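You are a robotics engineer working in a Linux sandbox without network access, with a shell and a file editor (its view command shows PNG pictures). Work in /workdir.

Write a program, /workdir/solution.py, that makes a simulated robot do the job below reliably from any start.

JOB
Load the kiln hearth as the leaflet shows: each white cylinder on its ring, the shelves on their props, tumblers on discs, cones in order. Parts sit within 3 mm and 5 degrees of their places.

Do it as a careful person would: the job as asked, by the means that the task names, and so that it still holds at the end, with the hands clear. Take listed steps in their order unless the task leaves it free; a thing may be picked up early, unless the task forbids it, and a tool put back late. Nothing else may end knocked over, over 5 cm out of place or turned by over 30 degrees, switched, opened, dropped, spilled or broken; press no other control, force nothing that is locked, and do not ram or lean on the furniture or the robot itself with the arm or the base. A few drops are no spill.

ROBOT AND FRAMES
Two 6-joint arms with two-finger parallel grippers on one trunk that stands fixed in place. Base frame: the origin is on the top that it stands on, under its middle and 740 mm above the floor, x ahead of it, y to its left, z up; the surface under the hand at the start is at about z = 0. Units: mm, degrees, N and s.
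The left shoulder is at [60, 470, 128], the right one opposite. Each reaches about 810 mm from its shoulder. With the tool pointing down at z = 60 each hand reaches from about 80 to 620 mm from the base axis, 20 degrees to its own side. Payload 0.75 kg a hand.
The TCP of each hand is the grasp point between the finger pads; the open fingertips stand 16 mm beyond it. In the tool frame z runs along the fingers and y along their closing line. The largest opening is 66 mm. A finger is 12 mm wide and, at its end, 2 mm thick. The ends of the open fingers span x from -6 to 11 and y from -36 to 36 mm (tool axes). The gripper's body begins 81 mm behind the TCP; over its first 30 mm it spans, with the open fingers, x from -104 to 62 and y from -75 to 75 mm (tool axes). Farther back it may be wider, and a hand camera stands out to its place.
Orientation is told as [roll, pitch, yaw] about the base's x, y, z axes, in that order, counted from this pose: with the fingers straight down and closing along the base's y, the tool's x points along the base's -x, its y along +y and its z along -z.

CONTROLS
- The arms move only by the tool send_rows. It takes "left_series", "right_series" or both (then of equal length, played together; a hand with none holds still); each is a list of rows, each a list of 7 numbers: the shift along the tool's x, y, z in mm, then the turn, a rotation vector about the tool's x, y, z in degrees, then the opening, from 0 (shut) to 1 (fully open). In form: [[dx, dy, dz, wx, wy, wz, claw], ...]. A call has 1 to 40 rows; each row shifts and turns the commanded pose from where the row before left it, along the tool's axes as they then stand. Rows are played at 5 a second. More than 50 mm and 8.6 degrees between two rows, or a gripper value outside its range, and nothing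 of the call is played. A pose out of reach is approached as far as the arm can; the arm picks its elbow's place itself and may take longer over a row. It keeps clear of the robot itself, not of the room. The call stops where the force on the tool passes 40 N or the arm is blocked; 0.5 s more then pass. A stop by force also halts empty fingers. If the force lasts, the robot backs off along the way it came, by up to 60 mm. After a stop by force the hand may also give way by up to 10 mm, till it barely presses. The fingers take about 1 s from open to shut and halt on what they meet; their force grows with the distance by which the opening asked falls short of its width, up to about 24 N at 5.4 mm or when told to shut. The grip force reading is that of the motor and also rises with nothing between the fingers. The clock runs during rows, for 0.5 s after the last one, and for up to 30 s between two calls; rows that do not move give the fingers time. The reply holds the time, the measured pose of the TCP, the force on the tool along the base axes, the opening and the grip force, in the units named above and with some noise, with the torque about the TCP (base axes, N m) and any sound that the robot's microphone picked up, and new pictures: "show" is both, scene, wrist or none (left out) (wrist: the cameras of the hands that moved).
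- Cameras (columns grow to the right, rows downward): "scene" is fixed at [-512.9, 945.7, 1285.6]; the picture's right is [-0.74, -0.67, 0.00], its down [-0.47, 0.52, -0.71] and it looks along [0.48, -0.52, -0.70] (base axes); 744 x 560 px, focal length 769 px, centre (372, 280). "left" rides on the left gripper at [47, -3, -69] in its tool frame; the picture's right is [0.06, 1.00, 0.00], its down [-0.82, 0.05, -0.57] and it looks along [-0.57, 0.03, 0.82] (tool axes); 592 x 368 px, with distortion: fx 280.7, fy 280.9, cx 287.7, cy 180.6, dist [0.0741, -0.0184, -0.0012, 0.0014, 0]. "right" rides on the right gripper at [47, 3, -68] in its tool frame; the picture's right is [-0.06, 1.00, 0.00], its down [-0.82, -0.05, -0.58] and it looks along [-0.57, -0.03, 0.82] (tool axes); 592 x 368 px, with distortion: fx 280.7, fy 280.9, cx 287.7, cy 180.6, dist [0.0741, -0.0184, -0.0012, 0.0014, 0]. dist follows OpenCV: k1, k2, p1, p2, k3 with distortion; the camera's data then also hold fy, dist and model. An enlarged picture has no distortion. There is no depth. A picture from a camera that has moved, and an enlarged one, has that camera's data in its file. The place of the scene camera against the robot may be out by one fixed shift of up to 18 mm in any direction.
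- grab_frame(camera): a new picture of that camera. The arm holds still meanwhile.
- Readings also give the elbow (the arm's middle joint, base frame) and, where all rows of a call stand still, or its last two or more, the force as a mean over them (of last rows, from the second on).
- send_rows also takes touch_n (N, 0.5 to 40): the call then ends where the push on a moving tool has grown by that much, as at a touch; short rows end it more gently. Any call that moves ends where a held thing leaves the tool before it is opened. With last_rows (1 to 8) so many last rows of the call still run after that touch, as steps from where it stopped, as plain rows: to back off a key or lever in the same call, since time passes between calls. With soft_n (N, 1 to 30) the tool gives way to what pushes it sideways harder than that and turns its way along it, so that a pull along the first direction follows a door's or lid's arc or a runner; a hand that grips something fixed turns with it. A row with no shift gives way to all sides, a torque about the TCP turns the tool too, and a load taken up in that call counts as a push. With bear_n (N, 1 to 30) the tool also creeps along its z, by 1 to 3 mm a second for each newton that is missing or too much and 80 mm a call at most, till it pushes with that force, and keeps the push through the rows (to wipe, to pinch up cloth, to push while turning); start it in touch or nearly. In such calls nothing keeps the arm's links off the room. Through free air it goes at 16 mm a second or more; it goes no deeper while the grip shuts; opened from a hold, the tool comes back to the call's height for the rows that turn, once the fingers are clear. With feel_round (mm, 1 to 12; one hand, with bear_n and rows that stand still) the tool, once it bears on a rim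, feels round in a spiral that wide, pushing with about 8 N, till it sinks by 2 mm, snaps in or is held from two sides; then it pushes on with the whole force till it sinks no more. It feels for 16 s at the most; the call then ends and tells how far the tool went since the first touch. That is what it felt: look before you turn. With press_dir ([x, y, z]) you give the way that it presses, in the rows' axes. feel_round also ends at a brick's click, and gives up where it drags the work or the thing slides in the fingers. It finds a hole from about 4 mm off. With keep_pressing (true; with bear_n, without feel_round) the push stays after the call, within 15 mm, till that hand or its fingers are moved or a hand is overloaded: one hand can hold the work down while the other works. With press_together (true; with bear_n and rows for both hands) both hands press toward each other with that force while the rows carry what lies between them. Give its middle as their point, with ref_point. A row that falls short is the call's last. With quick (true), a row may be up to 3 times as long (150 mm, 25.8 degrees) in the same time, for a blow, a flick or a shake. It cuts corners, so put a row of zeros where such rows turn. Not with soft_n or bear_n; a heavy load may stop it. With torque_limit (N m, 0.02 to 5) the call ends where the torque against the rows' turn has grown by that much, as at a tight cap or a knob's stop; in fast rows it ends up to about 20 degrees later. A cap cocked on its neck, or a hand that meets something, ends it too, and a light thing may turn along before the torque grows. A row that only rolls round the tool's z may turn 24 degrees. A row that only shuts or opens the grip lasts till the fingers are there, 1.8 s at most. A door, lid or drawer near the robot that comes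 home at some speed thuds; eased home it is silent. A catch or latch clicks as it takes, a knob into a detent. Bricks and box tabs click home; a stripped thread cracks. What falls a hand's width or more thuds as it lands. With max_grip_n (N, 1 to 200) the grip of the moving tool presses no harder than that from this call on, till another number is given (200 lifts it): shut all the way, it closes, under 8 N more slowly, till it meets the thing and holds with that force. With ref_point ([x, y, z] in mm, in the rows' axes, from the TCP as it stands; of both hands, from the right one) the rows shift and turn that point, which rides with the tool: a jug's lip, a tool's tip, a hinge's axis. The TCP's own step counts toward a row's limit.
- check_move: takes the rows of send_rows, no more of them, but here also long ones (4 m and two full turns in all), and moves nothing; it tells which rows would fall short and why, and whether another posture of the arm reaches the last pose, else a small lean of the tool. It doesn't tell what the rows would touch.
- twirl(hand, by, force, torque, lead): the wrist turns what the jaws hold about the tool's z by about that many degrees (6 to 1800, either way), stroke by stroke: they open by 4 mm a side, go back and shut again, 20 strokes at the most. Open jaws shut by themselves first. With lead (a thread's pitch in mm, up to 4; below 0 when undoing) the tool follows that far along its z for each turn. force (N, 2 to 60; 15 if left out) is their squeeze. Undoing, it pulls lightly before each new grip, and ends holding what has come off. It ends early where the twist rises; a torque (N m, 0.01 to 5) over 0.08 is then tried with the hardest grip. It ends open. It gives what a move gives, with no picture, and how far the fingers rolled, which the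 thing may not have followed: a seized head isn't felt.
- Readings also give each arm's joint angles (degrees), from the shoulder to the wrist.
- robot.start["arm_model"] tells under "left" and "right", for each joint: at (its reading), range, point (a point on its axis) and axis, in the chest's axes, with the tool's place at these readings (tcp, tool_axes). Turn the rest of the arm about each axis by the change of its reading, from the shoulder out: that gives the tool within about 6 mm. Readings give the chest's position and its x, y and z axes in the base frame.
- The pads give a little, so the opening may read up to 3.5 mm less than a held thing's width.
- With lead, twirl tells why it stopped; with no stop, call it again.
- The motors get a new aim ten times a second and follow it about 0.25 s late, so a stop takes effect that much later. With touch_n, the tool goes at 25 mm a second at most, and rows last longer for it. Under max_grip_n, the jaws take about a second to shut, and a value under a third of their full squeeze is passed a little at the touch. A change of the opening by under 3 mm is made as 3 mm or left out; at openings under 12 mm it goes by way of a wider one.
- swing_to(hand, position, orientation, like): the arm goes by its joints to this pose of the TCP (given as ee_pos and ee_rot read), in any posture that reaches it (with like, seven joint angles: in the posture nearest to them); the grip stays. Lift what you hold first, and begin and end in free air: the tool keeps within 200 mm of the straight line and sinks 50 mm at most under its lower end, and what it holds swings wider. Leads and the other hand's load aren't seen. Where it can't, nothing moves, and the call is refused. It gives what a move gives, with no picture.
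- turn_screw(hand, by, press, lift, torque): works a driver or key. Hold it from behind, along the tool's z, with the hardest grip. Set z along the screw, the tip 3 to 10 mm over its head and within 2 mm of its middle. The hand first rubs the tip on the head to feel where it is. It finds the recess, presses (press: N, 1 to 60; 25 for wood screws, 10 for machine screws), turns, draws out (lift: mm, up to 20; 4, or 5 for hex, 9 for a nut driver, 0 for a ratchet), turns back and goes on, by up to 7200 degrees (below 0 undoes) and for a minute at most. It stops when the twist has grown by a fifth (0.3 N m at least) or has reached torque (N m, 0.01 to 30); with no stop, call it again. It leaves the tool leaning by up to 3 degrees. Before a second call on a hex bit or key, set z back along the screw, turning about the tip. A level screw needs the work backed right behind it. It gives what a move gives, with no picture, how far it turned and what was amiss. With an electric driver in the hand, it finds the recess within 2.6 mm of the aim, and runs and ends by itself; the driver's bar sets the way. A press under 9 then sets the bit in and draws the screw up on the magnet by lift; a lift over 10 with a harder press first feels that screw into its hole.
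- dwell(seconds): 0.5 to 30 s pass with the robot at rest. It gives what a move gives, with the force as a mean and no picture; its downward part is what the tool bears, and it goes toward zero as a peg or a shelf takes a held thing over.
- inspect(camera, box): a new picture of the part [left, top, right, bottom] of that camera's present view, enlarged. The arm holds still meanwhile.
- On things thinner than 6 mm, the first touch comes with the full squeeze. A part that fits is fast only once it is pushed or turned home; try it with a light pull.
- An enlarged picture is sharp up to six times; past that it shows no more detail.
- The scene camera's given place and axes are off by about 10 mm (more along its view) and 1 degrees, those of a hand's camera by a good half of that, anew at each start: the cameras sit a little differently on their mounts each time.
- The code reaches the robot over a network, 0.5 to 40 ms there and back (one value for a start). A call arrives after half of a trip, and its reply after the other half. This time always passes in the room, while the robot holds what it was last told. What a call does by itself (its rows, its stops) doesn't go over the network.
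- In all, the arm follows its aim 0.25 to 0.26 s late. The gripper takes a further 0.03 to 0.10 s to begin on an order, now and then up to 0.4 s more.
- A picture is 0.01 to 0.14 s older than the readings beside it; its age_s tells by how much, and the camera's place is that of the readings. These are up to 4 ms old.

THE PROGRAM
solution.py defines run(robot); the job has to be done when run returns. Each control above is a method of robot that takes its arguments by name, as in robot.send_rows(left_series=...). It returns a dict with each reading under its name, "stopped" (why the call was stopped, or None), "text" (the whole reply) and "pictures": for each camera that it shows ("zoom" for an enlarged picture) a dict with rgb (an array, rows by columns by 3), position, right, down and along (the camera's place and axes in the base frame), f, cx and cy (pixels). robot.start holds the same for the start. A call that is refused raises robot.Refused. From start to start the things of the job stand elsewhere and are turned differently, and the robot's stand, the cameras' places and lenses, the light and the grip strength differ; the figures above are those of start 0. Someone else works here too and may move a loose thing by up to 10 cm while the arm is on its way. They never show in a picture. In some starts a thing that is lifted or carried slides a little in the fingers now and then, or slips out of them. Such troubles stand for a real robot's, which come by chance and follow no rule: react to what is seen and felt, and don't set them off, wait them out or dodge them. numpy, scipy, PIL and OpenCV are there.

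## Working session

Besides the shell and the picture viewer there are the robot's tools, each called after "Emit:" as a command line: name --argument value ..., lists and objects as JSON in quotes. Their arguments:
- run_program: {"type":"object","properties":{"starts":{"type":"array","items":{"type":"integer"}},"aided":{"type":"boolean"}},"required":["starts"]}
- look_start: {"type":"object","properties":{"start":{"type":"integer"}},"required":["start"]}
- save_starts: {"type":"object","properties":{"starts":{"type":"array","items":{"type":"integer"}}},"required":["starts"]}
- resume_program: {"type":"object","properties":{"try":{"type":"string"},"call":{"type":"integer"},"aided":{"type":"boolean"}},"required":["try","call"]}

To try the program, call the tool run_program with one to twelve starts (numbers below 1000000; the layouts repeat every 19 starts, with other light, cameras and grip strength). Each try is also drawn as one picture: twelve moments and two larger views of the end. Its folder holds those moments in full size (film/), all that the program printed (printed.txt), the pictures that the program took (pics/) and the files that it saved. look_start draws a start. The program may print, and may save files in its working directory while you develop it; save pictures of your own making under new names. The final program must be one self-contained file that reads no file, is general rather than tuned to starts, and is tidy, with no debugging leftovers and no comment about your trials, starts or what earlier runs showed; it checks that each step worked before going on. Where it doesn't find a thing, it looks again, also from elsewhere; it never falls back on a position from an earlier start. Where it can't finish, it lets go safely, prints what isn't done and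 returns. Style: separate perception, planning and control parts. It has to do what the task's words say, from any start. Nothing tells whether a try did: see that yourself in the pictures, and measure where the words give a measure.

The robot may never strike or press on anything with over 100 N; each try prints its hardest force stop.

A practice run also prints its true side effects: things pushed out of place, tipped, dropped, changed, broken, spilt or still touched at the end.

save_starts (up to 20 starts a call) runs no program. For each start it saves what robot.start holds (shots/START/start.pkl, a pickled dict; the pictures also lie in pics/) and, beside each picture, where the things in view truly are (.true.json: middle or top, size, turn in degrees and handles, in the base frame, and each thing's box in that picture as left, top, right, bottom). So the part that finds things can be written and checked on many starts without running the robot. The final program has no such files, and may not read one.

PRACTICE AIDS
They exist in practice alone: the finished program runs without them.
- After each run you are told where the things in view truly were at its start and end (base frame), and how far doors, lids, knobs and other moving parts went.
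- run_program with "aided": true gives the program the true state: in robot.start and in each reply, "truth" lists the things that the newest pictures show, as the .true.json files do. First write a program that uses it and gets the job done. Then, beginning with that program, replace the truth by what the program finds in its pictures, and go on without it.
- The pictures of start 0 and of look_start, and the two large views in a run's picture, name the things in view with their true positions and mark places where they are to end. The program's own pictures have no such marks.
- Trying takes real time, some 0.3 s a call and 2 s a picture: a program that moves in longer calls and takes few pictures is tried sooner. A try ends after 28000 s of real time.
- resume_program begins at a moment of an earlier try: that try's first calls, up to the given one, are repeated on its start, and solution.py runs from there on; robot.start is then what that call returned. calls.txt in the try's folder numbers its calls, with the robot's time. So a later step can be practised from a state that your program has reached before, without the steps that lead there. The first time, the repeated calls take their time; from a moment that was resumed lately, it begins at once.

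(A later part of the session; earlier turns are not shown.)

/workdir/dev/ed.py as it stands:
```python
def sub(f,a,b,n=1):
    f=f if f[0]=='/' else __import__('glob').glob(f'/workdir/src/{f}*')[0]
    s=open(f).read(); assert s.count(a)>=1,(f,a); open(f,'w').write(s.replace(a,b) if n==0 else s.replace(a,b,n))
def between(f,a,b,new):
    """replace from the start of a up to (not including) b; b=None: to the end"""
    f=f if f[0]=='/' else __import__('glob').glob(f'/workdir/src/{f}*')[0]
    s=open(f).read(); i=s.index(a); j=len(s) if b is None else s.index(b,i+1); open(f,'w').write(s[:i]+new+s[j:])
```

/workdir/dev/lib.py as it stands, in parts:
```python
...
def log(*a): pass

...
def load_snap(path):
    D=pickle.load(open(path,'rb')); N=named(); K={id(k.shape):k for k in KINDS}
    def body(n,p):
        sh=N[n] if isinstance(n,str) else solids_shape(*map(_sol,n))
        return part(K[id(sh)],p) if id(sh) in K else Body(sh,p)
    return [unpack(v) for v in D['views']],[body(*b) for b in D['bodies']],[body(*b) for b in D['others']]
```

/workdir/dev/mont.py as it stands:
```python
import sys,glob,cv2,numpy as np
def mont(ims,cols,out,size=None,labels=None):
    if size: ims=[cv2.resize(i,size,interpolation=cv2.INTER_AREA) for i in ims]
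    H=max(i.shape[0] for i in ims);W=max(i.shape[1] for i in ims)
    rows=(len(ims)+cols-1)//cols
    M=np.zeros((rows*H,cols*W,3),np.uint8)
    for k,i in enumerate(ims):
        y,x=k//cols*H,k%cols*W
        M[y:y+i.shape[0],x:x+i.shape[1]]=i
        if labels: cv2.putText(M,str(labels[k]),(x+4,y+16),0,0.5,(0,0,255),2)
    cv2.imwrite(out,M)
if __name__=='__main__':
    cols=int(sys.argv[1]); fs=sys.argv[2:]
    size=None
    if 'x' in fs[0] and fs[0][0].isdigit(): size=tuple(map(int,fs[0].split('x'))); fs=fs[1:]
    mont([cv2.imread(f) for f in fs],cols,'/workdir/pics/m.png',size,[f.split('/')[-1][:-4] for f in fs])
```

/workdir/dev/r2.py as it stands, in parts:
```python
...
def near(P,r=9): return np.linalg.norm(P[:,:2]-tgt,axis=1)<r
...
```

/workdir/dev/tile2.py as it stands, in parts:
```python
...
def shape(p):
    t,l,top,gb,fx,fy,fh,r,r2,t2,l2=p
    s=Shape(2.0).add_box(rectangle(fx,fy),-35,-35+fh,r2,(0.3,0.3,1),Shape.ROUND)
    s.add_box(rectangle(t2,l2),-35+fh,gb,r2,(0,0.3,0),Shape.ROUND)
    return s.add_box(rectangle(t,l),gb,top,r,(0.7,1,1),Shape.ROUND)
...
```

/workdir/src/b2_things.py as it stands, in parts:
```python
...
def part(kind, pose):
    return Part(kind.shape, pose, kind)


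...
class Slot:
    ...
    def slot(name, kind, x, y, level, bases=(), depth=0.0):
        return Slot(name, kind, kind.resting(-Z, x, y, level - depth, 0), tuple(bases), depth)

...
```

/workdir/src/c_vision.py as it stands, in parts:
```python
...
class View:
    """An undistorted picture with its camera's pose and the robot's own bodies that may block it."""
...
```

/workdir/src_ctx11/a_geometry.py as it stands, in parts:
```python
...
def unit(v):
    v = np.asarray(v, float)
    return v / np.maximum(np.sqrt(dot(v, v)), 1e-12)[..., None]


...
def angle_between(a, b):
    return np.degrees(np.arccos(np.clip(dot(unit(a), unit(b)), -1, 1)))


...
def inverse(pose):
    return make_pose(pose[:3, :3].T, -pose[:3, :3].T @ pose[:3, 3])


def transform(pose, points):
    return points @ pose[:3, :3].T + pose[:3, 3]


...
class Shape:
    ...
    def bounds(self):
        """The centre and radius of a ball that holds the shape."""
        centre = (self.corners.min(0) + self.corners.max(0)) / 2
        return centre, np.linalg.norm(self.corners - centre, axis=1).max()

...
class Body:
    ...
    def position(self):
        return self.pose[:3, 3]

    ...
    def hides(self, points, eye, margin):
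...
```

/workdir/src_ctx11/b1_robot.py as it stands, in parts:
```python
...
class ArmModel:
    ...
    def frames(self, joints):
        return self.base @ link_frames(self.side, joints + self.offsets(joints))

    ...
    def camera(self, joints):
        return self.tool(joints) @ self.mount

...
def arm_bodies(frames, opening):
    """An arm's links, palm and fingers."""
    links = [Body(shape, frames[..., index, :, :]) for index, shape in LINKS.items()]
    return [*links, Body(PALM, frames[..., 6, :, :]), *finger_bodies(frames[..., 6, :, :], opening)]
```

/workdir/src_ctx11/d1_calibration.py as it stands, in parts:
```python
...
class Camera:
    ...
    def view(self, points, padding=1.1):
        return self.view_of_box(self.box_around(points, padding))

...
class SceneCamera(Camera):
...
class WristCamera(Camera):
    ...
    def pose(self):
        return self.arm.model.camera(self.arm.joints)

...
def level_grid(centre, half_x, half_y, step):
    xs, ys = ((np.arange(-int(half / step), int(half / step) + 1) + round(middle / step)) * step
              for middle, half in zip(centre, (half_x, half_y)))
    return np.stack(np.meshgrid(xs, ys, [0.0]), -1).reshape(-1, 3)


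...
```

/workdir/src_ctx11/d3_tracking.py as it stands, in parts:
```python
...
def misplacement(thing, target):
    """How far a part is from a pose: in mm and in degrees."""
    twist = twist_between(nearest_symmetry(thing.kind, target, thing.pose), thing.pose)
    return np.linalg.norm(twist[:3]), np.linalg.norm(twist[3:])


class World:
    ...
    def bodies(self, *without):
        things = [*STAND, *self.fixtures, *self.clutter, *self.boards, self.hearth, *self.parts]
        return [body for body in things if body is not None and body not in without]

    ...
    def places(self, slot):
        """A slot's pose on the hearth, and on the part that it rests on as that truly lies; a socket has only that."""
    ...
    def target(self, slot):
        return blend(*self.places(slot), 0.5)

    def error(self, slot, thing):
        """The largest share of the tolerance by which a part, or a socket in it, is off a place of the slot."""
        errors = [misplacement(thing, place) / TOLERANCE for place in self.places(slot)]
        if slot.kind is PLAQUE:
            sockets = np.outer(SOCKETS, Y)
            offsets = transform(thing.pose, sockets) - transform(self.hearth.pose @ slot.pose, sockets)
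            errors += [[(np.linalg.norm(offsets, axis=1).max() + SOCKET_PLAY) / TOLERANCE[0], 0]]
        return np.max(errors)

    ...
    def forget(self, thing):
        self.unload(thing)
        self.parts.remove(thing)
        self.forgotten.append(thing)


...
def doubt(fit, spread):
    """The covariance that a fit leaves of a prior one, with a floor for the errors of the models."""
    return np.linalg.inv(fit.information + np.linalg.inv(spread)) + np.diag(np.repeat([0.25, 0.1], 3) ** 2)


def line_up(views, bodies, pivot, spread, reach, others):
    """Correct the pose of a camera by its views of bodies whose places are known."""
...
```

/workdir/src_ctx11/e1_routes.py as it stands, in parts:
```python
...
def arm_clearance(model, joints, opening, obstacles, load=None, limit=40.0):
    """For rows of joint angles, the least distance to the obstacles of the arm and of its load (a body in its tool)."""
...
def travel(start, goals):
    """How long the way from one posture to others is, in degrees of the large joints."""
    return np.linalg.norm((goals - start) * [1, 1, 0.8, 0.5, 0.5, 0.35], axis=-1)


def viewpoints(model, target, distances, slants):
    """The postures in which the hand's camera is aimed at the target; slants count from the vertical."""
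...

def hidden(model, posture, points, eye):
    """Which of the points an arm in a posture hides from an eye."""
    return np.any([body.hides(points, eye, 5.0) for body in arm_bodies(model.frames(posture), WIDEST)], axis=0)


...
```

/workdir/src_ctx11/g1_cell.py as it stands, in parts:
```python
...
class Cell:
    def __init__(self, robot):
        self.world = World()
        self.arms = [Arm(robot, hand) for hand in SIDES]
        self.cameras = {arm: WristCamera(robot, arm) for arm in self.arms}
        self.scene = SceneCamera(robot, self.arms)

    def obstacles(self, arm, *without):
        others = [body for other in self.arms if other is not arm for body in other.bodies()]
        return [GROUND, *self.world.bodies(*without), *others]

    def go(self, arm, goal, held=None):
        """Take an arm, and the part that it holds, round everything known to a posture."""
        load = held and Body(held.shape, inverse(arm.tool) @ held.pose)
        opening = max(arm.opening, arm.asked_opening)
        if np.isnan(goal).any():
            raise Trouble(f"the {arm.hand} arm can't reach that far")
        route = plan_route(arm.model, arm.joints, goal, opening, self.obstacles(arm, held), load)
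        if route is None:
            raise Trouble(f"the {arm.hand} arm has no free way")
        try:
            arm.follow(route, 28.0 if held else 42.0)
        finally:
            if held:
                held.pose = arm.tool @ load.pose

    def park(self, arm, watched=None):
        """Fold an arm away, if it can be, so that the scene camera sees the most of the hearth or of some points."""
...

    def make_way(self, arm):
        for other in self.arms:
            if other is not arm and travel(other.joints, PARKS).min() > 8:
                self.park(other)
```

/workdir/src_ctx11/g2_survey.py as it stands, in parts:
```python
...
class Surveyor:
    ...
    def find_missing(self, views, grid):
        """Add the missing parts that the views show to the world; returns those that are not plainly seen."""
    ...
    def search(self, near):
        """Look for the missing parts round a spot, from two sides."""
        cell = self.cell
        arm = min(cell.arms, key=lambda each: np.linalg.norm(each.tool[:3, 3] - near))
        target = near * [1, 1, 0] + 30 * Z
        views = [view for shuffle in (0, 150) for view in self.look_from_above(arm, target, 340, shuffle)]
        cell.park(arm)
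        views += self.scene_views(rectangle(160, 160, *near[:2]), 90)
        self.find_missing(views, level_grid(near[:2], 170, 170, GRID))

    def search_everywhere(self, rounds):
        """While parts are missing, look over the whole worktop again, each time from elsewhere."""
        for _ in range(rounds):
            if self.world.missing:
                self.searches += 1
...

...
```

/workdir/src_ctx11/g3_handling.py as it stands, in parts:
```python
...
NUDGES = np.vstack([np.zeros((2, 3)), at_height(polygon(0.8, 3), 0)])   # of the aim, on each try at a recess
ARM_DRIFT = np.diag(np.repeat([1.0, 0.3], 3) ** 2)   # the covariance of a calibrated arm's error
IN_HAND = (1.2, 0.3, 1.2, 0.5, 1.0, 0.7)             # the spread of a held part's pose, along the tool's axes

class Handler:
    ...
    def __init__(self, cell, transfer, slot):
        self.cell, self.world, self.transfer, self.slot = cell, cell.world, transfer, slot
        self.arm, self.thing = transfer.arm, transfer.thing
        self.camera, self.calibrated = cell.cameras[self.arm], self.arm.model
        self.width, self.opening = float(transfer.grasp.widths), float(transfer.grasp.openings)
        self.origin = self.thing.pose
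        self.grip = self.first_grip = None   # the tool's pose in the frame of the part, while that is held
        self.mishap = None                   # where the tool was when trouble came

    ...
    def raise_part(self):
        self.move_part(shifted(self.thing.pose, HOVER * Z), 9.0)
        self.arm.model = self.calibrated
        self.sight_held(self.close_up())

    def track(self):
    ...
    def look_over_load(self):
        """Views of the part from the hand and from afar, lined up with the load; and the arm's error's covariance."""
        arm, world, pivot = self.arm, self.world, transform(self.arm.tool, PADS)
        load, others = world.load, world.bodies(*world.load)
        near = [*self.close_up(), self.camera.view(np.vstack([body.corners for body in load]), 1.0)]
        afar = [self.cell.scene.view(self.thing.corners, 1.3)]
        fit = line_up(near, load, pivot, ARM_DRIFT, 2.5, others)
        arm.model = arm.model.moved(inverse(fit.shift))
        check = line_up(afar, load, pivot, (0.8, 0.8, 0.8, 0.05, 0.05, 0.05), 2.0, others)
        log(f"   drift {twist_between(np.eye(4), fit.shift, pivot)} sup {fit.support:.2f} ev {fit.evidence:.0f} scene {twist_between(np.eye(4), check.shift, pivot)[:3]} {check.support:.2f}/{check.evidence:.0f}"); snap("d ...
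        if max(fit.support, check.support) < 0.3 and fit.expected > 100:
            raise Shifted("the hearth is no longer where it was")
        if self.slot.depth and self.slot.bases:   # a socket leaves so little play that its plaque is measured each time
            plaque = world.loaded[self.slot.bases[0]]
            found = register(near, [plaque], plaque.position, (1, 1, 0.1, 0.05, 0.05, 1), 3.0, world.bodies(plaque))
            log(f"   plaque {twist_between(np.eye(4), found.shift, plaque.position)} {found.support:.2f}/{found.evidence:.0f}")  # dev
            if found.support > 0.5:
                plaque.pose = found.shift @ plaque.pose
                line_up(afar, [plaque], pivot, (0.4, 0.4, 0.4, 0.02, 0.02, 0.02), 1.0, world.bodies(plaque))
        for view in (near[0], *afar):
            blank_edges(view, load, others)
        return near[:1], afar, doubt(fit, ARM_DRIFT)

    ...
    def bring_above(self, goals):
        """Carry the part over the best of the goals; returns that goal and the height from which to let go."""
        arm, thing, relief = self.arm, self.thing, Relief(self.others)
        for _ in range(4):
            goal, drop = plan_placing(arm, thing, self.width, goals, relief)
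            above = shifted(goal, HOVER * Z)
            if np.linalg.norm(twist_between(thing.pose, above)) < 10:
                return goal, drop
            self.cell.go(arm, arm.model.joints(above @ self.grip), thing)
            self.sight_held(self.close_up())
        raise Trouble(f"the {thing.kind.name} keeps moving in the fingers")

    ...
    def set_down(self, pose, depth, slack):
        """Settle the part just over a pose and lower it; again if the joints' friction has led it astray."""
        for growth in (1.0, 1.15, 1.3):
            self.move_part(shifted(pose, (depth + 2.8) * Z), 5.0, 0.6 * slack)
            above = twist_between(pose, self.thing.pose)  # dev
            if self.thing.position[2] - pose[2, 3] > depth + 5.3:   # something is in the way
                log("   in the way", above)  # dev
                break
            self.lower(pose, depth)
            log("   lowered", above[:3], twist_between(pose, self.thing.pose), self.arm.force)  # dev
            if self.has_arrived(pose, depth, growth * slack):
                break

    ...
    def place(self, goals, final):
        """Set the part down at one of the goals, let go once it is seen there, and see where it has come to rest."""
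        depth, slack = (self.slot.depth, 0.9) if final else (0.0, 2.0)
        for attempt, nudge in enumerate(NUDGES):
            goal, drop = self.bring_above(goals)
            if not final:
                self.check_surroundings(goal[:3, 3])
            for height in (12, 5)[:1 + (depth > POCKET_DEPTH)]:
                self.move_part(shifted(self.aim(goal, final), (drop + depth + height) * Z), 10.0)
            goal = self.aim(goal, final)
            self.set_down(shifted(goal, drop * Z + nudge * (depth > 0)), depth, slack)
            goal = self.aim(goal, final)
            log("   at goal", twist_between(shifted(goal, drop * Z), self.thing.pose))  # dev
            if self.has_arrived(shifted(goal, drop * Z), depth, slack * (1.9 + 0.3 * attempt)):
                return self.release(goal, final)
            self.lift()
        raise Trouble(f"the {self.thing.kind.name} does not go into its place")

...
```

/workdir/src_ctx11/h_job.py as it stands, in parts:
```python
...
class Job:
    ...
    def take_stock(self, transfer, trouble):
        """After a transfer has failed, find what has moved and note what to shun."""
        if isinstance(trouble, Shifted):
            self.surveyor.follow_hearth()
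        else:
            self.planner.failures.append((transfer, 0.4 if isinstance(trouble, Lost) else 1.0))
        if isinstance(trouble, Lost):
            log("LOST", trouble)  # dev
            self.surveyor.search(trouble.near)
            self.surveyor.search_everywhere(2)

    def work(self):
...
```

```bash
cd /workdir/dev; cat > w6.py <<'EOF'
"""cone placings: view angle, scene visibility and how they went"""
from lib import *
import os,re
rows=[]
for run in sorted(glob.glob('/workdir/runs/02[7-9]*')+glob.glob('/workdir/runs/03*')):
    if not os.path.exists(run+'/log.txt'): continue
    txt=open(run+'/log.txt').read()
    for m in re.finditer(r'\[(\d+)\] (\w+ cone): \w+ cone at .*? by (\w+) tilt (\d+) .*?final True(.*?)(?=CHECKPOINT|END)',txt,re.S):
        body=m[5]; low=re.findall(r'\[(\d+)\]\s+lowered \[.*?\] \[(.*?)\]',body); pl=re.findall(r'\[(\d+)\]\s+plaque \[',body)
        if len(pl)<3 or not low: continue
        n=int(pl[2]); f=f'{run}/snap/{n:04d}_held.pkl'
        if not os.path.exists(f): continue
        V,B,O=load_snap(f); ang=angle_between(unit(V[0].eye-B[0].position),B[0].pose[:3,2])
        af=re.search(rf'\[{n}\]\s+afar \[.*?\] ([\d.]+)/(\d+)',body)
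        rows.append((ang,int(af[2]),len(low),len(re.findall('at goal',body)),float(low[0][1].split()[2]),os.path.basename(run)[:3]+'_'+run.split('start')[1],m[1],m[3][0]+m[4]))
rows.sort()
for lo,hi in ((0,5),(5,10),(10,16),(16,25),(25,35),(35,90)):
    for vis in (0,1):
        r=[x for x in rows if lo<=x[0]<hi and (x[1]>=20)==vis]
        if r: print(lo,hi,'scene' if vis else 'blind',len(r),'retries',sum(x[2]>1 for x in r),'relifts',sum(x[3]>1 for x in r),'z',np.round(np.percentile([x[4] for x in r],[10,50,90]),1),[f'{x[5]}:{x[6]}:{x[7]}:{x[2]}' for x in r if x[2]>1])
EOF
timeout 500 python w6.py; grep -n "PARKS" ../src/*.py | head -3; grep -n "^PARKS" -A4 ../src/*.py; python - <<'EOF'
import cv2,glob,os
run='/workdir/runs/034_start113'
print(sorted(os.listdir(run+'/film')))
EOF
```

```text
0 5 blind 6 retries 2 relifts 1 z [-2.3  1.1  4. ] ['034_113:969:r30:9', '027_43:864:r30:3']
0 5 scene 14 retries 3 relifts 1 z [-2.7  1.   1.5] ['027_40:1103:r30:3', '030_71:823:r30:2', '027_40:1054:r30:3']
5 10 blind 6 retries 1 relifts 0 z [-0.6  1.4  1.6] ['027_43:818:r40:3']
5 10 scene 16 retries 4 relifts 1 z [0.4 1.  1.6] ['031_81:958:r30:2', '030_65:1018:r20:2', '027_40:997:r40:2', '030_66:1265:r20:2']
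10 16 blind 5 retries 2 relifts 1 z [1.6 1.8 6.9] ['029_63:757:r40:2', '029_63:805:r40:8']
10 16 scene 32 retries 4 relifts 0 z [0.2 1.  1.4] ['028_57:891:r40:3', '028_69:865:r20:2', '031_77:825:r20:3', '027_39:955:r20:3']
16 25 blind 5 retries 1 relifts 1 z [0.9 1.  5.7] ['030_66:986:r6:16']
16 25 scene 11 retries 1 relifts 1 z [0.6 0.8 1.3] ['027_39:810:r40:6']
25 35 blind 7 retries 0 relifts 0 z [-0.3  1.   1.7] []
25 35 scene 7 retries 3 relifts 2 z [-0.8  0.9  1.2] ['029_63:1127:l0:2', '027_39:915:r0:2', '029_67:1082:l0:2']
35 90 blind 2 retries 0 relifts 0 z [0.4 0.6 0.8] []
35 90 scene 6 retries 1 relifts 1 z [0.4 0.8 1.2] ['028_62:1034:r29:2']
../src/b1_robot.py:18:PARKS = np.array([[waist, lean, bend, 0, 105, 0] for lean, bend in ((-45, 115), (-25, 95))
../src/e1_routes.py:98:    shares = np.array([sum(hidden(model, posture, points, eye).mean() for points in watched) for posture in PARKS])
../src/e1_routes.py:99:    risks = np.maximum(40 - arm_clearance(model, PARKS, WIDEST, obstacles), 0)
../src/b1_robot.py:18:PARKS = np.array([[waist, lean, bend, 0, 105, 0] for lean, bend in ((-45, 115), (-25, 95))
../src/b1_robot.py-19-                  for waist in (0, 20, -20, 40)], float)
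../src/b1_robot.py-20-
../src/b1_robot.py-21-
../src/b1_robot.py-22-def shoulder(side):
['00_0s.png', '01_50s.png', '02_108s.png', '03_185s.png', '04_260s.png', '05_360s.png', '06_556s.png', '07_767s.png', '08_948s.png', '09_1109s.png', '10_1365s.png', '11_1572s.png']
```

```bash
cd /workdir/dev; cat > w7.py <<'EOF'
from lib import *
import os,re
for run in sorted(glob.glob('/workdir/runs/02[7-9]*')+glob.glob('/workdir/runs/03*')):
    if not os.path.exists(run+'/log.txt'): continue
    txt=open(run+'/log.txt').read()
    for m in re.finditer(r'\[(\d+)\] (\w+ cone): \w+ cone at .*? by (\w+) tilt (\d+) .*?final True(.*?)(?=CHECKPOINT|END)',txt,re.S):
        body=m[5]; low=re.findall(r'\[(\d+)\]\s+lowered \[.*?\] \[(.*?)\]',body); pl=re.findall(r'\[(\d+)\]\s+plaque \[',body)
        if len(pl)<3 or not low: continue
        n=int(pl[2]); f=f'{run}/snap/{n:04d}_held.pkl'
        af=re.search(rf'\[{n}\]\s+afar \[.*?\] ([\d.]+)/(\d+)',body)
        if not os.path.exists(f) or int(af[2])>=20: continue
        V,B,O=load_snap(f); v=load_snap(f'{run}/snap/{n:04d}_drift.pkl')[0][1]; P=transform(B[0].pose,B[0].shape.samples[:,:3]); k=len(v.blockers)//2
        h=[np.any([b.hides(P,v.eye,1.0) for b in bl],axis=0).mean() for bl in (v.blockers[:k],v.blockers[k:],[o for o in O if isinstance(o,Part)])]
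        print(os.path.basename(run),m[1],m[3][0]+m[4],len(low),'ev',af[2],'hidden by left/right/parts',np.round(h,2),'eye',v.eye.round(-1),'at',B[0].position.round())
EOF
timeout 500 python w7.py; cat ../src/b1_robot.py | sed -n 1,75p
```

```text
027_start43 818 r40 3 ev 0 hidden by left/right/parts [0. 1. 0.] eye [ -80. -430.  880.] at [310. 100. 172.]
027_start43 864 r30 3 ev 0 hidden by left/right/parts [0. 1. 0.] eye [ -90. -430.  880.] at [307.  67. 173.]
028_start57 1003 l0 1 ev 0 hidden by left/right/parts [1.   0.48 0.  ] eye [-140.  760. 1100.] at [328.  91. 176.]
028_start57 1085 l10 1 ev 0 hidden by left/right/parts [1.   0.49 0.  ] eye [-140.  760. 1100.] at [328.  58. 174.]
028_start58 1792 l20 1 ev 16 hidden by left/right/parts [0.67 0.48 0.  ] eye [-530. 1470. 1560.] at [254. -39. 174.]
028_start62 997 l10 1 ev 19 hidden by left/right/parts [0.75 0.56 0.  ] eye [-410.  890. 1480.] at [310.  66. 176.]
029_start61 1063 r20 1 ev 7 hidden by left/right/parts [0.   0.91 0.  ] eye [ -80.   90. 1440.] at [325. -28. 177.]
029_start61 1107 r0 1 ev 0 hidden by left/right/parts [0.   1.   0.21] eye [ -90.   90. 1440.] at [316. -63. 170.]
029_start63 757 r40 2 ev 0 hidden by left/right/parts [0.   1.   0.24] eye [  20. -510.  930.] at [323. 118. 170.]
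029_start63 805 r40 8 ev 0 hidden by left/right/parts [0. 1. 0.] eye [  20. -520.  930.] at [324.  84. 173.]
029_start63 1195 l40 1 ev 0 hidden by left/right/parts [0. 1. 0.] eye [  20. -510.  930.] at [322.  85. 173.]
029_start63 1326 r30 1 ev 0 hidden by left/right/parts [0. 1. 0.] eye [  20. -520.  930.] at [327.  52. 174.]
029_start67 840 r49 1 ev 0 hidden by left/right/parts [0. 1. 0.] eye [-130. -440.  970.] at [320. 165. 174.]
029_start67 918 r40 1 ev 0 hidden by left/right/parts [0. 1. 0.] eye [-130. -440.  970.] at [316. 128. 181.]
029_start67 961 r40 1 ev 0 hidden by left/right/parts [0. 1. 0.] eye [-130. -440.  970.] at [316.  97. 178.]
030_start66 986 r6 16 ev 12 hidden by left/right/parts [0.   0.47 0.  ] eye [-410.  860. 1360.] at [317. -13. 177.]
030_start68 800 r20 1 ev 10 hidden by left/right/parts [0.   0.67 0.24] eye [-190. -610.  940.] at [317.  -9. 169.]
031_start72 926 r30 1 ev 19 hidden by left/right/parts [0.   0.75 0.  ] eye [-120.  140. 1420.] at [298.  85. 175.]
031_start72 969 r20 1 ev 0 hidden by left/right/parts [0. 1. 0.] eye [-120.  150. 1420.] at [297.  51. 177.]
033_start86 1140 r40 1 ev 0 hidden by left/right/parts [0.   1.   0.24] eye [-150. -370. 1010.] at [316. 129. 170.]
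033_start86 1266 r30 1 ev 0 hidden by left/right/parts [0.   1.   0.21] eye [-150. -370. 1010.] at [314.  92. 171.]
034_start100 1019 l0 1 ev 0 hidden by left/right/parts [1.   0.57 0.  ] eye [-200.  960. 1520.] at [312.  69. 174.]
034_start100 1060 l0 1 ev 0 hidden by left/right/parts [1.   0.49 0.  ] eye [-200.  960. 1520.] at [312.  69. 174.]
034_start100 1100 l0 1 ev 0 hidden by left/right/parts [1.   0.49 0.  ] eye [-200.  960. 1520.] at [311.  69. 175.]
034_start113 886 r40 1 ev 0 hidden by left/right/parts [1.   0.29 0.06] eye [-590. 1770. 1360.] at [336.  77. 173.]
034_start113 930 l0 1 ev 0 hidden by left/right/parts [1.   0.43 0.09] eye [-600. 1770. 1360.] at [338.  77. 173.]
034_start113 969 r30 9 ev 0 hidden by left/right/parts [1.   0.31 0.  ] eye [-590. 1770. 1360.] at [335.  44. 178.]
034_start113 1257 l10 1 ev 6 hidden by left/right/parts [0.91 0.45 0.  ] eye [-600. 1770. 1360.] at [335. 110. 175.]
034_start113 1298 l0 1 ev 0 hidden by left/right/parts [1.   0.43 0.04] eye [-600. 1770. 1360.] at [337.  76. 172.]
034_start113 1338 r30 1 ev 0 hidden by left/right/parts [1.   0.46 0.26] eye [-590. 1770. 1360.] at [339.  42. 171.]
034_start113 1385 l10 1 ev 0 hidden by left/right/parts [1.   0.45 0.07] eye [-600. 1770. 1360.] at [339.  42. 176.]


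# ======================================================================================================
# Models: the robot
# ======================================================================================================

SIDES = {"left": 1, "right": -1}
WIDEST = 66.0          # the gripper's largest opening
FINGERTIP = 16.0       # how far the fingertips stand beyond the TCP
PADS = 9.0 * Z         # where the pads usually touch a part, in the tool's frame
WRIST = 200.0          # from the wrist's centre to the TCP
UPPER_ARM, FOREARM, ELBOW_CRANK = np.hypot(60, 300), 300.0, np.degrees(np.arctan2(60, 300))
JOINT_STEPS = np.array([[0, 0, 0], [0, 0, 0], [60, 0, 300], [200, 0, 0], [100, 0, 0], [105, 0, 0]], float)
JOINT_AXES = (2, 1, 1, 0, 1, 0)
FLANGE = make_pose(turn(Y * 90), X * 95)
USABLE_JOINTS = np.array([[-58, -85, 26, -115, 14, -165], [75.5, 64, 165, 115, 118, 165]], float)
CAMERA_PLACE = np.array([47.0, -2.8, -68.5])   # the left hand's camera in its tool's frame, as drawn
PARKS = np.array([[waist, lean, bend, 0, 105, 0] for lean, bend in ((-45, 115), (-25, 95))
                  for waist in (0, 20, -20, 40)], float)


def shoulder(side):
    return np.array([60.0, 470.0 * side, 128.0])


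def axis_turns(axis, angles):
    """Poses that turn about a coordinate axis."""
    i, j = (axis + 1) % 3, (axis + 2) % 3
    poses = np.tile(np.eye(4), (*np.shape(angles), 1, 1))
    poses[..., i, i] = poses[..., j, j] = np.cos(np.radians(angles))
    poses[..., j, i] = np.sin(np.radians(angles))
    poses[..., i, j] = -poses[..., j, i]
    return poses


def joint_signs(side):
    return np.array([-side, 1, 1, -side, 1, -side])


def link_frames(side, joints):
    """The poses of the six links and of the tool, for one or many rows of joint angles."""
    angles = joints * joint_signs(side) - [0, 0, 90, 0, 0, 0]
    frames = [make_pose(position=shoulder(side))]
    for index, (axis, step) in enumerate(zip(JOINT_AXES, JOINT_STEPS)):
        link = axis_turns(axis, angles[..., index])
        link[..., :3, 3] = step
        frames.append(frames[-1] @ link)
    return np.stack([*frames[1:], frames[-1] @ FLANGE], axis=-3)


def solve_joints(side, tools):
    """The joint angles, elbow up and wrist bent down, for one or many tool poses; NaN where out of reach."""
    x, y, z = np.moveaxis(tools[..., :3, 3] - WRIST * tools[..., :3, 2] - shoulder(side), -1, 0)
    cosine = (x * x + y * y + z * z - UPPER_ARM ** 2 - FOREARM ** 2) / (2 * UPPER_ARM * FOREARM)
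    bend = np.arccos(np.where(np.abs(cosine) < 1, cosine, np.nan))
    lean = np.arctan2(np.hypot(x, y), z) - np.arctan2(FOREARM * np.sin(bend), UPPER_ARM + FOREARM * cosine)
    waist, lean, bend = np.degrees([np.arctan2(y, x), lean, bend])
    forearm = axis_turns(2, waist) @ axis_turns(1, lean + bend - 90)
    wrist = np.swapaxes(forearm[..., :3, :3], -1, -2) @ tools[..., :3, :3] @ FLANGE[:3, :3].T
    twist, pitch, roll = np.degrees([np.arctan2(wrist[..., 1, 0], -wrist[..., 2, 0]),
                                     np.arccos(np.clip(wrist[..., 0, 0], -1, 1)),
                                     np.arctan2(wrist[..., 0, 1], wrist[..., 0, 2])])
    return np.stack([waist, lean - ELBOW_CRANK, bend + ELBOW_CRANK, twist, pitch, roll], -1) * joint_signs(side)


def joint_room(joints):
    """The least angle that any joint has left within its usable range; negative outside of it."""
    room = np.minimum(joints - USABLE_JOINTS[0], USABLE_JOINTS[1] - joints).min(-1)
    return np.nan_to_num(room, nan=-90.0)


class ArmModel:
    """Where an arm's tool and camera truly are, given the angles that its motors read.

    The errors are: six joint offsets, six joint sags, the base's twist and the camera mount's twist.
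```

```bash
cd /workdir; cat src/f1_arm.py; sed -n 1,75p src/d1_calibration.py; sed -n 1,60p src/e1_routes.py
```

```text
# ======================================================================================================
# Control: one arm
# ======================================================================================================

class Trouble(Exception):
    """A step did not go as planned."""


class Lost(Trouble):
    """A part is not where it should be; it is likely near a spot."""

    def __init__(self, message, near):
        super().__init__(message)
        self.near = near


class Shifted(Trouble):
    """The hearth is not where it should be."""


def read_tool(reply, hand):
    rotation = Rotation.from_euler("xyz", reply[f"{hand}_ee_rot"], degrees=True).as_matrix()
    return make_pose(rotation @ np.diag([-1.0, 1.0, -1.0]), reply[f"{hand}_ee_pos"])


def rows_between(start, end):
    """Shifts and turns, along the tool's axes and within a row's limits, that lead from one pose to another."""
    twist = twist_between(start, end)
    count = int(max(np.linalg.norm(twist[:3]) / 48, np.linalg.norm(twist[3:]) / 8.3)) + 1
    poses = [blend(start, end, i / count) for i in range(count + 1)]
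    steps = [inverse(a) @ b for a, b in zip(poses, poses[1:])]
    return [[*step[:3, 3].tolist(), *turn_vector(step[:3, :3]).tolist()] for step in steps]


class Arm:
    """An arm's readings and motions.

    Each joint sags under its command and stops short of it by its friction. So the command leads by the sag
    and, while the joint is to turn, by the friction's band. Both are learnt from every free motion.
    """

    BAND = np.array([0.1, 0.9, 0.4, 0.07, 0.1, 0.1])
    NEGLIGIBLE = np.array([0.05, 0.08, 0.12, 0.08, 0.08, 0.2])

    def __init__(self, robot, hand):
        self.robot, self.hand, self.side = robot, hand, SIDES[hand]
        self.command = read_tool(robot.start, hand)
        mount = inverse(self.command) @ camera_pose(robot.start["pictures"][hand])
        drawn = CAMERA_PLACE * [1, self.side, 1]
        if np.linalg.norm(mount[:3, 3] - drawn) < 3:   # the difference is only the reading's error
            mount[:3, 3] = drawn
        self.model = ArmModel(self.side, mount)
        self.sag, self.band = np.array([0, -1.0, -0.35, 0, -0.1, 0]), self.BAND
        self.asked_opening, self.bias = WIDEST, np.zeros(6)
        self.note(robot.start)

    def note_camera(self, picture):
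        """The camera's pose is the finer reading; the tool's readings are made to agree with it."""
        tool = camera_pose(picture) @ inverse(self.model.given_mount)
        self.joints, self.bias = solve_joints(self.side, tool), twist_between(read_tool(self.reply, self.hand), tool)

    def note(self, reply):
        tool = read_tool(reply, self.hand)
        self.joints = solve_joints(self.side, motion(self.bias, tool[:3, 3]) @ tool)
        self.opening = reply[f"{self.hand}_finger_gap"]
        self.force = np.array(reply[f"{self.hand}_wrist_force"])
        self.reply = reply

    @property
    def tool(self):
        return self.model.tool(self.joints)

    @property
    def holding(self):
        return self.asked_opening == 0 and self.opening > 1.5

    def bodies(self):
        return arm_bodies(self.model.frames(self.joints), self.opening)

    def send(self, rows, **options):
        """Play rows; after a stop the command is where the tool stands."""
        for first in range(0, len(rows), 40):
            series = [[*row, self.asked_opening / WIDEST] for row in rows[first:first + 40]]
            try:
                reply = self.robot.send_rows(**{f"{self.hand}_series": series}, show="none", **options)
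            except self.robot.Refused as refusal:
                self.anchor()
                raise Trouble(f"the {self.hand} arm refused a motion") from refusal
            self.note(reply)
            if reply["stopped"] or "short" in reply["text"]:
                self.command = read_tool(reply, self.hand)
                log("STOP", reply["text"])  # dev
                raise Trouble(f"the {self.hand} arm stopped: {reply['stopped'] or 'a row fell short'}")

    def play(self, waypoints, free=True):
        """Lead the joints through the waypoints, one for each row, and leave them at rest within their bands."""
        trail = np.vstack([[self.joints] * 3, waypoints])
        ways = np.clip((trail[3:] - trail[:-3]) / self.NEGLIGIBLE, -1, 1) ** 3
        leads = np.vstack([ways, ways[-1], np.zeros(6)]) * self.band + self.sag
        rows = []
        for command in link_frames(self.side, np.vstack([waypoints, [waypoints[-1]] * 2]) + leads)[:, 6]:
            rows += rows_between(self.command, command)
            self.command = command
        self.send(rows)
        trace(self, trail, ways, free)  # dev
        if free:
            short, far = waypoints[-1] - self.joints, np.abs(trail[-1] - trail[0]).max() > 12
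            self.sag = self.sag + (0.9 if far else 0.45) * np.abs(ways[-1]) * short
            self.band = np.clip(self.band + (not far) * 0.15 * ways[-1] * short, 0.5 * self.BAND, 1.6 * self.BAND)

    def follow(self, path, stride=40.0, free=True):
        """Go along a path of joint angles."""
        self.play(paced(self.side, np.vstack([self.joints, path]), stride), free)

    def glide(self, tool, stride=8.0, free=True):
        """Go in a straight line to a pose of the tool."""
        path = self.model.joints(straight_line(self.tool, tool))
        if np.isnan(path).any():
            raise Trouble(f"the {self.hand} arm can't reach that far")
        self.follow(path[1:], stride, free)

    def back_off(self, shift):
        """Go by a shift, or by as much of it as can be reached."""
        path = self.model.joints(straight_line(self.tool, shifted(self.tool, shift)))[1:]
        path = path[np.cumsum(np.isnan(path[:, 0])) == 0]
        if len(path):
            self.follow(path, 10.0, free=False)

    def settle(self, tool, within=0.6):
        """Bring the tool, which is already near, precisely to a pose; give up rather than push ever harder."""
        made_up = 0.0
        for _ in range(7):
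            miss = np.linalg.norm(twist_between(self.tool, tool) * [1, 1, 0.7, 0.8, 0.8, 0.8])
            if miss < within or made_up > 9:
                break
            self.glide(tool, 5.0)
            within, made_up = 1.12 * within, made_up + miss
        log(f"   settled after {_}", twist_between(tool, self.tool))  # dev

    def anchor(self):
        """Give the arm a command that is known exactly, where it stands."""
        position, orientation = (list(self.reply[f"{self.hand}_ee_{name}"]) for name in ("pos", "rot"))
        self.command = read_tool(self.reply, self.hand)
        with contextlib.suppress(self.robot.Refused):
            self.note(self.robot.swing_to(hand=self.hand, position=position, orientation=orientation,
                                          like=list(self.reply[f"{self.hand}_joint angles"])))

    def set_fingers(self, opening, force=FIRM):
        """Open or shut the fingers while the arm holds still."""
        self.asked_opening = float(np.clip(opening, 0, WIDEST))
        self.send([[0.0] * 6] * 3, max_grip_n=float(force))


# ======================================================================================================
# Perception: the cameras, and their calibration on the hearth
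# ======================================================================================================

class Camera:
    """Takes enlarged pictures, which are free of distortion, around given points."""

    def __init__(self, robot, name):
        self.robot, self.name = robot, name
        picture = robot.start["pictures"][name]
        self.size = np.array(picture["rgb"].shape[1::-1], float)
        self.focal, self.centre = picture["f"], np.array([picture["cx"], picture["cy"]])
        self.radial = picture.get("dist", (0, 0))[:2]
        self.neutral = np.zeros(2)

    def box_around(self, points, padding):
        local = transform(inverse(self.pose), points)
        flat = np.clip(local[:, :2] / np.maximum(local[:, 2:], 1), -1.2, 1.2)
        square = dot(flat, flat)[:, None]
        pixels = self.centre + self.focal * flat * (1 + self.radial[0] * square + self.radial[1] * square ** 2)
        pixels = np.clip(pixels, 0, self.size)
        share = np.clip(((np.ptp(pixels, axis=0) * padding + 10) / self.size).max(), 1 / 6, 1)
        corner = np.clip((pixels.min(0) + pixels.max(0) - share * self.size) / 2, 0, (1 - share) * self.size)
        return np.concatenate([corner, corner + share * self.size])

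    def picture(self, box):
        return self.robot.inspect(camera=self.name, box=[int(round(v)) for v in box])["pictures"]["zoom"]

    def view(self, points, padding=1.1):
        return self.view_of_box(self.box_around(points, padding))

    def tiles(self, split):
        """The whole picture as split x split enlarged views."""
        size = self.size / split
        return [self.view_of_box([*size * (i, j), *size * (i + 1, j + 1)]) for i in range(split) for j in range(split)]


class SceneCamera(Camera):
    def __init__(self, robot, arms):
        super().__init__(robot, "scene")
        self.arms = arms
        self.given = self.pose = camera_pose(robot.start["pictures"]["scene"])

    def view_of_box(self, box):
        picture = self.picture(box)
        blockers = STAND + [body for arm in self.arms for body in arm.bodies()]
        return View(picture, self.pose @ inverse(self.given) @ camera_pose(picture), blockers, self.neutral)


class WristCamera(Camera):
    def __init__(self, robot, arm):
        super().__init__(robot, arm.hand)
        self.arm = arm

    @property
    def pose(self):
        return self.arm.model.camera(self.arm.joints)

    def view_of_box(self, box):
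        arm, picture = self.arm, self.picture(box)
        arm.note_camera(picture)
        fingers = [Body(solids_shape(*body.shape.solids[:2]), body.pose) for body in arm.bodies()[-2:]]
        return View(picture, self.pose, fingers + STAND, self.neutral)


def level_grid(centre, half_x, half_y, step):
    xs, ys = ((np.arange(-int(half / step), int(half / step) + 1) + round(middle / step)) * step
              for middle, half in zip(centre, (half_x, half_y)))
    return np.stack(np.meshgrid(xs, ys, [0.0]), -1).reshape(-1, 3)


def best_ratings(ratings, offsets, count, apart):
    """Row and column of the best ratings whose offsets lie apart from each other."""


# ======================================================================================================
# Planning: clearances, routes and viewpoints
# ======================================================================================================

def clearance(shape, poses, obstacles, limit=40.0):
    """For each pose of the shape, its least distance to the obstacles, up to the limit."""
    least = np.full(len(poses), float(limit))
    for solid in shape.solids:
        centres = transform_each(poses, solid.centre[None])[:, 0]
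        for body in obstacles:
            frame = inverse(body.pose)
            for other in body.shape.solids:
                near = other.distance(transform(frame, centres)) - solid.radius < least
                if near.any():
                    points = transform_each(frame @ poses[near], solid.surface)
                    least[near] = np.minimum(least[near], other.distance(points).min(1))
    return least


def arm_clearance(model, joints, opening, obstacles, load=None, limit=40.0):
    """For rows of joint angles, the least distance to the obstacles of the arm and of its load (a body in its tool)."""
    frames = model.frames(joints)
    moving = arm_bodies(frames, opening)
    if load is not None:
        moving.append(Body(load.shape, frames[:, 6] @ load.pose))
    upper_arm, rest = moving[0], moving[1:]
    gaps = [clearance(upper_arm.shape, upper_arm.pose, [body for body in obstacles if body not in STAND], limit)]
    gaps += [clearance(body.shape, body.pose, obstacles, limit) for body in rest]
    gaps += [clearance(body.shape, body.pose, GUARDS, limit) + 10 for body in rest[3:]]
    return np.min(gaps, axis=0).clip(max=limit)


def paced(side, path, stride):
    """A path of joint angles cut into rows of about the stride (mm), shorter ones at its start and end."""
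    fine = np.vstack([np.linspace(a, b, int(np.abs(b - a).max() / 2) + 2) for a, b in zip(path, path[1:])])
    tools = link_frames(side, fine)[:, 6]
    shift = np.linalg.norm(np.diff(tools[:, :3, 3], axis=0), axis=1)
    swing = np.linalg.norm(np.diff(tools[:, :3, :3], axis=0), axis=(1, 2)) * np.degrees(0.5 ** 0.5)
    done = np.concatenate([[0], np.cumsum(np.maximum(shift, 5.5 * swing) + 1e-6)])
    count = int(done[-1] / stride + min(2.0, done[-1] / 6)) + 1
    strides = np.minimum(np.minimum(np.arange(1, count + 1) / 2.5, np.arange(count, 0, -1) / 3), 1)
    marks = np.cumsum(strides) / strides.sum() * done[-1]
    return np.column_stack([np.interp(marks, done, column) for column in fine.T])


def raised(joints, angle):
    """The posture with the arm swung up at its shoulder and the tool pointing much as before."""
    change = angle * np.array([0, -1, 0, 0, np.cos(np.radians(joints[3])), 0])
    return np.clip(joints + change, np.minimum(USABLE_JOINTS[0], joints), np.maximum(USABLE_JOINTS[1], joints))


def upright(joints):
    """The posture with the elbow over the shoulder and the hand held high, free to swing round."""
    return np.array([joints[0], -10, 75, 0, 110, joints[5]])


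def plan_route(model, start, goal, opening, obstacles, load=None, margin=28.0):
    """Joint angles that lead to the goal, as low as keeps the margin; None if there is no such route."""
```

```bash
cd /workdir/dev; cat > w8.py <<'EOF'
import glob,os,re,numpy as np
for run in sorted(glob.glob('/workdir/runs/02[7-9]*')+glob.glob('/workdir/runs/03*')):
    if not os.path.exists(run+'/log.txt'): continue
    txt=open(run+'/log.txt').read()
    for m in re.finditer(r'\[(\d+)\] (\w+ cone|\w+ \w+ prop): [\w ]+ at .*? by (\w+) tilt (\d+) .*?final (\w+)(.*?)(?=CHECKPOINT|END)',txt,re.S):
        if m[5]!='True': continue
        for seg in m[6].split('at goal')[:-1]:
            low=[np.array(x.split(),float) for x in re.findall(r'lowered \[.*?\] \[(.*?)\]',seg)]
            if len(low)>1 and low[0][2]>(3.6 if 'cone' in m[2] else 2): print(os.path.basename(run)[:3]+'_'+run.split('start')[1],m[1],m[2][-4:],' '.join(f'({np.hypot(*l[:2]):.1f},{l[2]:.1f})' for l in low),end=' | ')
EOF
python w8.py
```

```text
028_57 891 cone (1.6,4.3) (0.8,4.0) (0.6,3.8) | 029_61 421 prop (0.5,3.7) (1.6,3.1) (1.1,2.9) | 029_63 307 prop (1.0,2.0) (0.4,-0.0) | 029_63 757 cone (0.5,10.0) (1.0,1.0) | 029_63 805 cone (1.5,13.9) (1.0,13.6) (1.7,12.5) | 029_63 805 cone (0.8,17.6) (0.6,17.1) (0.2,13.4) | 030_66 986 cone (0.4,8.7) (0.1,8.2) (1.3,8.4) | 030_66 986 cone (0.8,10.3) (1.2,9.9) (1.0,9.8) | 030_66 986 cone (0.5,10.7) (0.4,10.4) (1.1,10.4) | 030_66 986 cone (0.3,13.3) (1.4,13.6) (0.4,13.2) | 030_66 986 cone (0.3,12.9) (0.3,12.9) (0.2,12.7) | 031_72 375 prop (1.5,2.5) (0.2,-0.1) | 031_74 495 prop (2.9,3.7) (1.7,3.5) (1.3,3.6) | 031_74 495 prop (0.7,7.0) (0.4,-0.2) | 031_74 576 prop (1.1,2.9) (0.4,0.2) | 033_91 314 prop (1.0,2.9) (0.7,0.7) | 034_113 969 cone (0.7,6.8) (1.5,6.8) (0.7,6.9) | 034_113 969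 cone (0.8,13.7) (1.5,13.3) (1.4,12.9) | 034_113 969 cone (2.0,4.7) (1.7,4.6) (0.7,4.7) | 034_124 313 prop (1.9,3.4) (0.2,0.5) | 034_96 242 prop (1.2,2.8) (0.7,0.6) | 
```

```bash
cd /workdir/dev; python - <<'EOF'
from ed import *
# cameras
sub('d1','''class Camera:
    """Takes enlarged pictures, which are free of distortion, around given points."""

    def __init__(self, robot, name):
        self.robot, self.name = robot, name
''','''class Camera:
    """Takes enlarged pictures, which are free of distortion, around given points."""

    def __init__(self, robot, name, arms):
        self.robot, self.name, self.arms = robot, name, arms
''')
sub('d1','''class SceneCamera(Camera):
    def __init__(self, robot, arms):
        super().__init__(robot, "scene")
        self.arms = arms
''','''class SceneCamera(Camera):
    DRIFT = np.diag(np.repeat([0.8, 0.05], 3) ** 2)   # the covariance of its error, once it is calibrated

    def __init__(self, robot, arms):
        super().__init__(robot, "scene", arms)
''')
sub('d1','''class WristCamera(Camera):
    def __init__(self, robot, arm):
        super().__init__(robot, arm.hand)
''','''class WristCamera(Camera):
    DRIFT = np.diag(np.repeat([1.0, 0.3], 3) ** 2)

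    def __init__(self, robot, arm, arms):
        super().__init__(robot, arm.hand, arms)
''')
sub('d1','''        return View(picture, self.pose, fingers + STAND, self.neutral)''','''        others = [body for other in self.arms if other is not arm for body in other.bodies()]
        return View(picture, self.pose, fingers + others + STAND, self.neutral)''')
sub('g1','WristCamera(robot, arm) for','WristCamera(robot, arm, self.arms) for')
sub('g1','''    def obstacles(self, arm, *without):
        others = [body for other in self.arms if other is not arm for body in other.bodies()]
        return [GROUND, *self.world.bodies(*without), *others]
''','''    def partner(self, arm):
        return self.arms[arm is self.arms[0]]

    def obstacles(self, arm, *without):
        return [GROUND, *self.world.bodies(*without), *self.partner(arm).bodies()]
''')
between('g1','    def make_way(self, arm):',None,'') if False else None
s=open('../src/g1_cell.py').read()
s=s[:s.index('    def make_way(self, arm):')]+'''    def make_way(self, arm):
        if travel(self.partner(arm).joints, PARKS).min() > 8:
            self.park(self.partner(arm))

    def post_watch(self, arm, thing, goal):
        """Bring the idle hand round to watch a held part come down to its goal; returns the camera that can do so."""
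        watcher, landed = self.partner(arm), part(thing.kind, goal)
        joints = arm.model.joints(goal @ inverse(thing.pose) @ arm.tool)
        obstacles = self.obstacles(watcher, thing) + arm_bodies(arm.model.frames(joints), WIDEST)
        eye = arm.model.camera(joints)[:3, 3]
        for posture in watching_postures(watcher.model, watcher.joints, landed, eye, obstacles)[:12:4]:
            with contextlib.suppress(Trouble):
                watcher.asked_opening = WIDEST
                self.go(watcher, posture)
                return self.cameras[watcher]
        self.make_way(arm)
        return self.scene
'''
open('../src/g1_cell.py','w').write(s)
sub('e1','''def hidden(model''','''def watching_postures(model, start, thing, other_eye, obstacles):
    """Postures, the best first, from which a hand's camera sees a part freely and crosswise to another eye."""
    postures = viewpoints(model, thing.position, (270, 350), (40, 55, 70))
    eyes, which = np.unique(model.camera(postures)[:, :3, 3].round(-1), axis=0, return_inverse=True)
    points = transform(thing.pose, thing.shape.samples[::3, :3]) + thing.shape.bounds[1] / 3 * Z
    unseen = np.array([np.any([body.hides(points, eye, 2.0) for body in obstacles], axis=0).mean() for eye in eyes])
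    along_other = unit(eyes - thing.position) @ unit(other_eye - thing.position)
    costs = (4 * unseen + along_other ** 2)[which.ravel()] + travel(start, postures) / 300
    postures = postures[np.argsort(costs)[:min(60, (unseen[which] < 0.6).sum())]]
    return postures[arm_clearance(model, postures, WIDEST, obstacles, limit=55) >= 55]


def hidden(model''')
# handler
sub('g3','''ARM_DRIFT = np.diag(np.repeat([1.0, 0.3], 3) ** 2)   # the covariance of a calibrated arm's error
IN_HAND = (1.2, 0.3, 1.2, 0.5, 1.0, 0.7)             # the spread''','''IN_HAND = (1.2, 0.3, 1.2, 0.5, 1.0, 0.7)   # the spread''')
sub('g3','''        self.camera, self.calibrated = cell.cameras[self.arm], self.arm.model
''','''        self.camera, self.calibrated = cell.cameras[self.arm], self.arm.model
        self.witness = cell.scene            # the camera that gives a second view of the placing
''')
sub('g3','''        afar = [self.cell.scene.view(self.thing.corners, 1.3)]
        fit = line_up(near, load, pivot, ARM_DRIFT, 2.5, others)''','''        place = part(self.thing.kind, world.target(self.slot))
        afar = [self.witness.view(np.vstack([self.thing.corners, place.corners]), 1.2)]
        fit = line_up(near, load, pivot, self.camera.DRIFT, 2.5, others)''')
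sub('g3','(0.8, 0.8, 0.8, 0.05, 0.05, 0.05), 2.0, others)','self.witness.DRIFT, 2.5, others)')
sub('g3','doubt(fit, ARM_DRIFT)','doubt(fit, self.camera.DRIFT)')
sub('g3','''            self.cell.go(arm, arm.model.joints(above @ self.grip), thing)''','''            self.cell.make_way(arm)
            self.cell.go(arm, arm.model.joints(above @ self.grip), thing)''')
sub('g3','''        """Settle the part just over a pose and lower it; again if the joints' friction has led it astray."""
        for growth in (1.0, 1.15, 1.3):''','''        """Settle the part just over a pose and lower it; again, but for a socket, if friction has led it astray."""
        for growth in (1.0,) if depth == SOCKET_DEPTH else (1.0, 1.15, 1.3):''')
sub('g3','''            for height in (12, 5)[:1 + (depth > POCKET_DEPTH)]:
''','''            elif depth == SOCKET_DEPTH:
                self.witness = self.cell.post_watch(self.arm, self.thing, goal)
                log("   witness", self.witness.name)  # dev
            for height in (12, 5) if depth == SOCKET_DEPTH else (12,):
''')
sub('g3','''            self.arm.model = self.calibrated
''','''            self.arm.model = self.calibrated
            self.cell.make_way(self.arm)
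''',0) if False else None
s=open('../src/g3_handling.py').read()
assert s.endswith('''        finally:
            self.arm.model = self.calibrated
''')
open('../src/g3_handling.py','w').write(s+'            self.cell.make_way(self.arm)\n')
# sockets
sub('d3','''        errors = [misplacement(thing, place) / TOLERANCE for place in self.places(slot)]
''','''        errors = [misplacement(thing, place) / TOLERANCE for place in self.places(slot)]
        if slot.kind in CONES and angle_between(thing.pose[:3, 2], Z) < 0.1:
            return np.max(errors) / 2.5   # upright on its socket's floor, it has less play than the cameras can tell
''')
# search
sub('g2','''        """Look for the missing parts round a spot, from two sides."""
        cell = self.cell
''','''        """Look for the missing parts round a spot, from two sides; and everywhere, if they aren't plainly there."""
        cell, world = self.cell, self.world
''')
sub('g2','''        self.find_missing(views, level_grid(near[:2], 170, 170, GRID))
''','''        doubtful = self.find_missing(views, level_grid(near[:2], 170, 170, GRID))
        for thing in doubtful:
            world.forget(thing)
        self.search_everywhere(1)
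        for thing in doubtful:
            if thing.kind in world.missing:
                world.add(thing)
        self.search_everywhere(1)
''')
sub('h_','''            self.surveyor.search(trouble.near)
            self.surveyor.search_everywhere(2)
''','''            self.surveyor.search(trouble.near)
''')
EOF
grep -n "SOCKET_DEPTH\|POCKET_DEPTH" ../src/*.py | cut -c1-140; cat ck.py; grep -n "def undump" -B12 -A12 live.py | head -60
```

```text
../src/b2_things.py:7:HEARTH_TOP, POCKET_DEPTH = 46.0, 5.0
../src/b2_things.py:11:SOCKETS, SOCKET_DEPTH, SOCKET_PLAY = (34, 0, -34), 9.0, 0.6
../src/b2_things.py:205:    props = {(row, side): slot(f"{row} {side} prop", PROP, x, 94 * sides[side], HEARTH_TOP, (), POCKET_DEPTH)
../src/b2_things.py:213:    cones = [slot(kind.name, kind, -43, 40 + y, top(plaque), [plaque], SOCKET_DEPTH)
../src/g3_handling.py:202:        for growth in (1.0,) if depth == SOCKET_DEPTH else (1.0, 1.15, 1.3):
../src/g3_handling.py:228:            elif depth == SOCKET_DEPTH:
../src/g3_handling.py:231:            for height in (12, 5) if depth == SOCKET_DEPTH else (12,):
"""offline access to checkpoints: job=ck('023_start21',1196)"""
import os,sys; sys.path.insert(0,'/workdir/dev'); os.makedirs('/tmp/ck',exist_ok=True); os.chdir('/tmp/ck')
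import live
from live import *
def ck(run,n):
    live.ST['robot']=type('R',(),{'n':0})()
    return undump(f'/workdir/runs/{run}/ck/{n}.pkl')
21-    for k,v in G.items():
22-        if isinstance(v,(Shape,Kind,Body)): d[k]=v
23-    for i,s in enumerate(PLAN): d[f'slot{i}']=s
24-    for k in KINDS: d['shape '+k.name]=k.shape
25-    for k,v in BOARDS.items(): d[f'board{k}']=v
26-    d['robot']=ST['robot']
27-    return d
28-def dump(o,path):
29-    ids={id(v):k for k,v in statics().items()}
30-    class P(pickle.Pickler):
31-        def persistent_id(s,x): return ids.get(id(x))
32-    with open(path,'wb') as f: P(f).dump(o)
33:def undump(path):
34-    d=statics()
35-    class U(pickle.Unpickler):
36-        def persistent_load(s,k): return d[k]
37-    return U(open(path,'rb')).load()
38-def checkpoint(job):
39-    if now()>ST.get('cap',2100) or len(job.planner.failures)>12: raise RuntimeError('dev cap')
40-    os.makedirs('ck',exist_ok=True); dump(job,f'ck/{now()}.pkl'); a=job.cell.arms
41-    log(f"CHECKPOINT t={max(x.reply['time_s'] for x in a):.0f} cpu={time.process_time():.0f} mem={resource.getrusage(0).ru_maxrss//1000}")
42-def probe(h,goal,label):
43-    if not ST.get('probe'): return
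44-    m=h.arm.model; t0=h.arm.tool; V=h.look_over_load(goal); t=part(h.thing.kind,h.thing.pose); top=transform(goal,Z*t.shape.corners[:,2].max())
45-    out=[]
```

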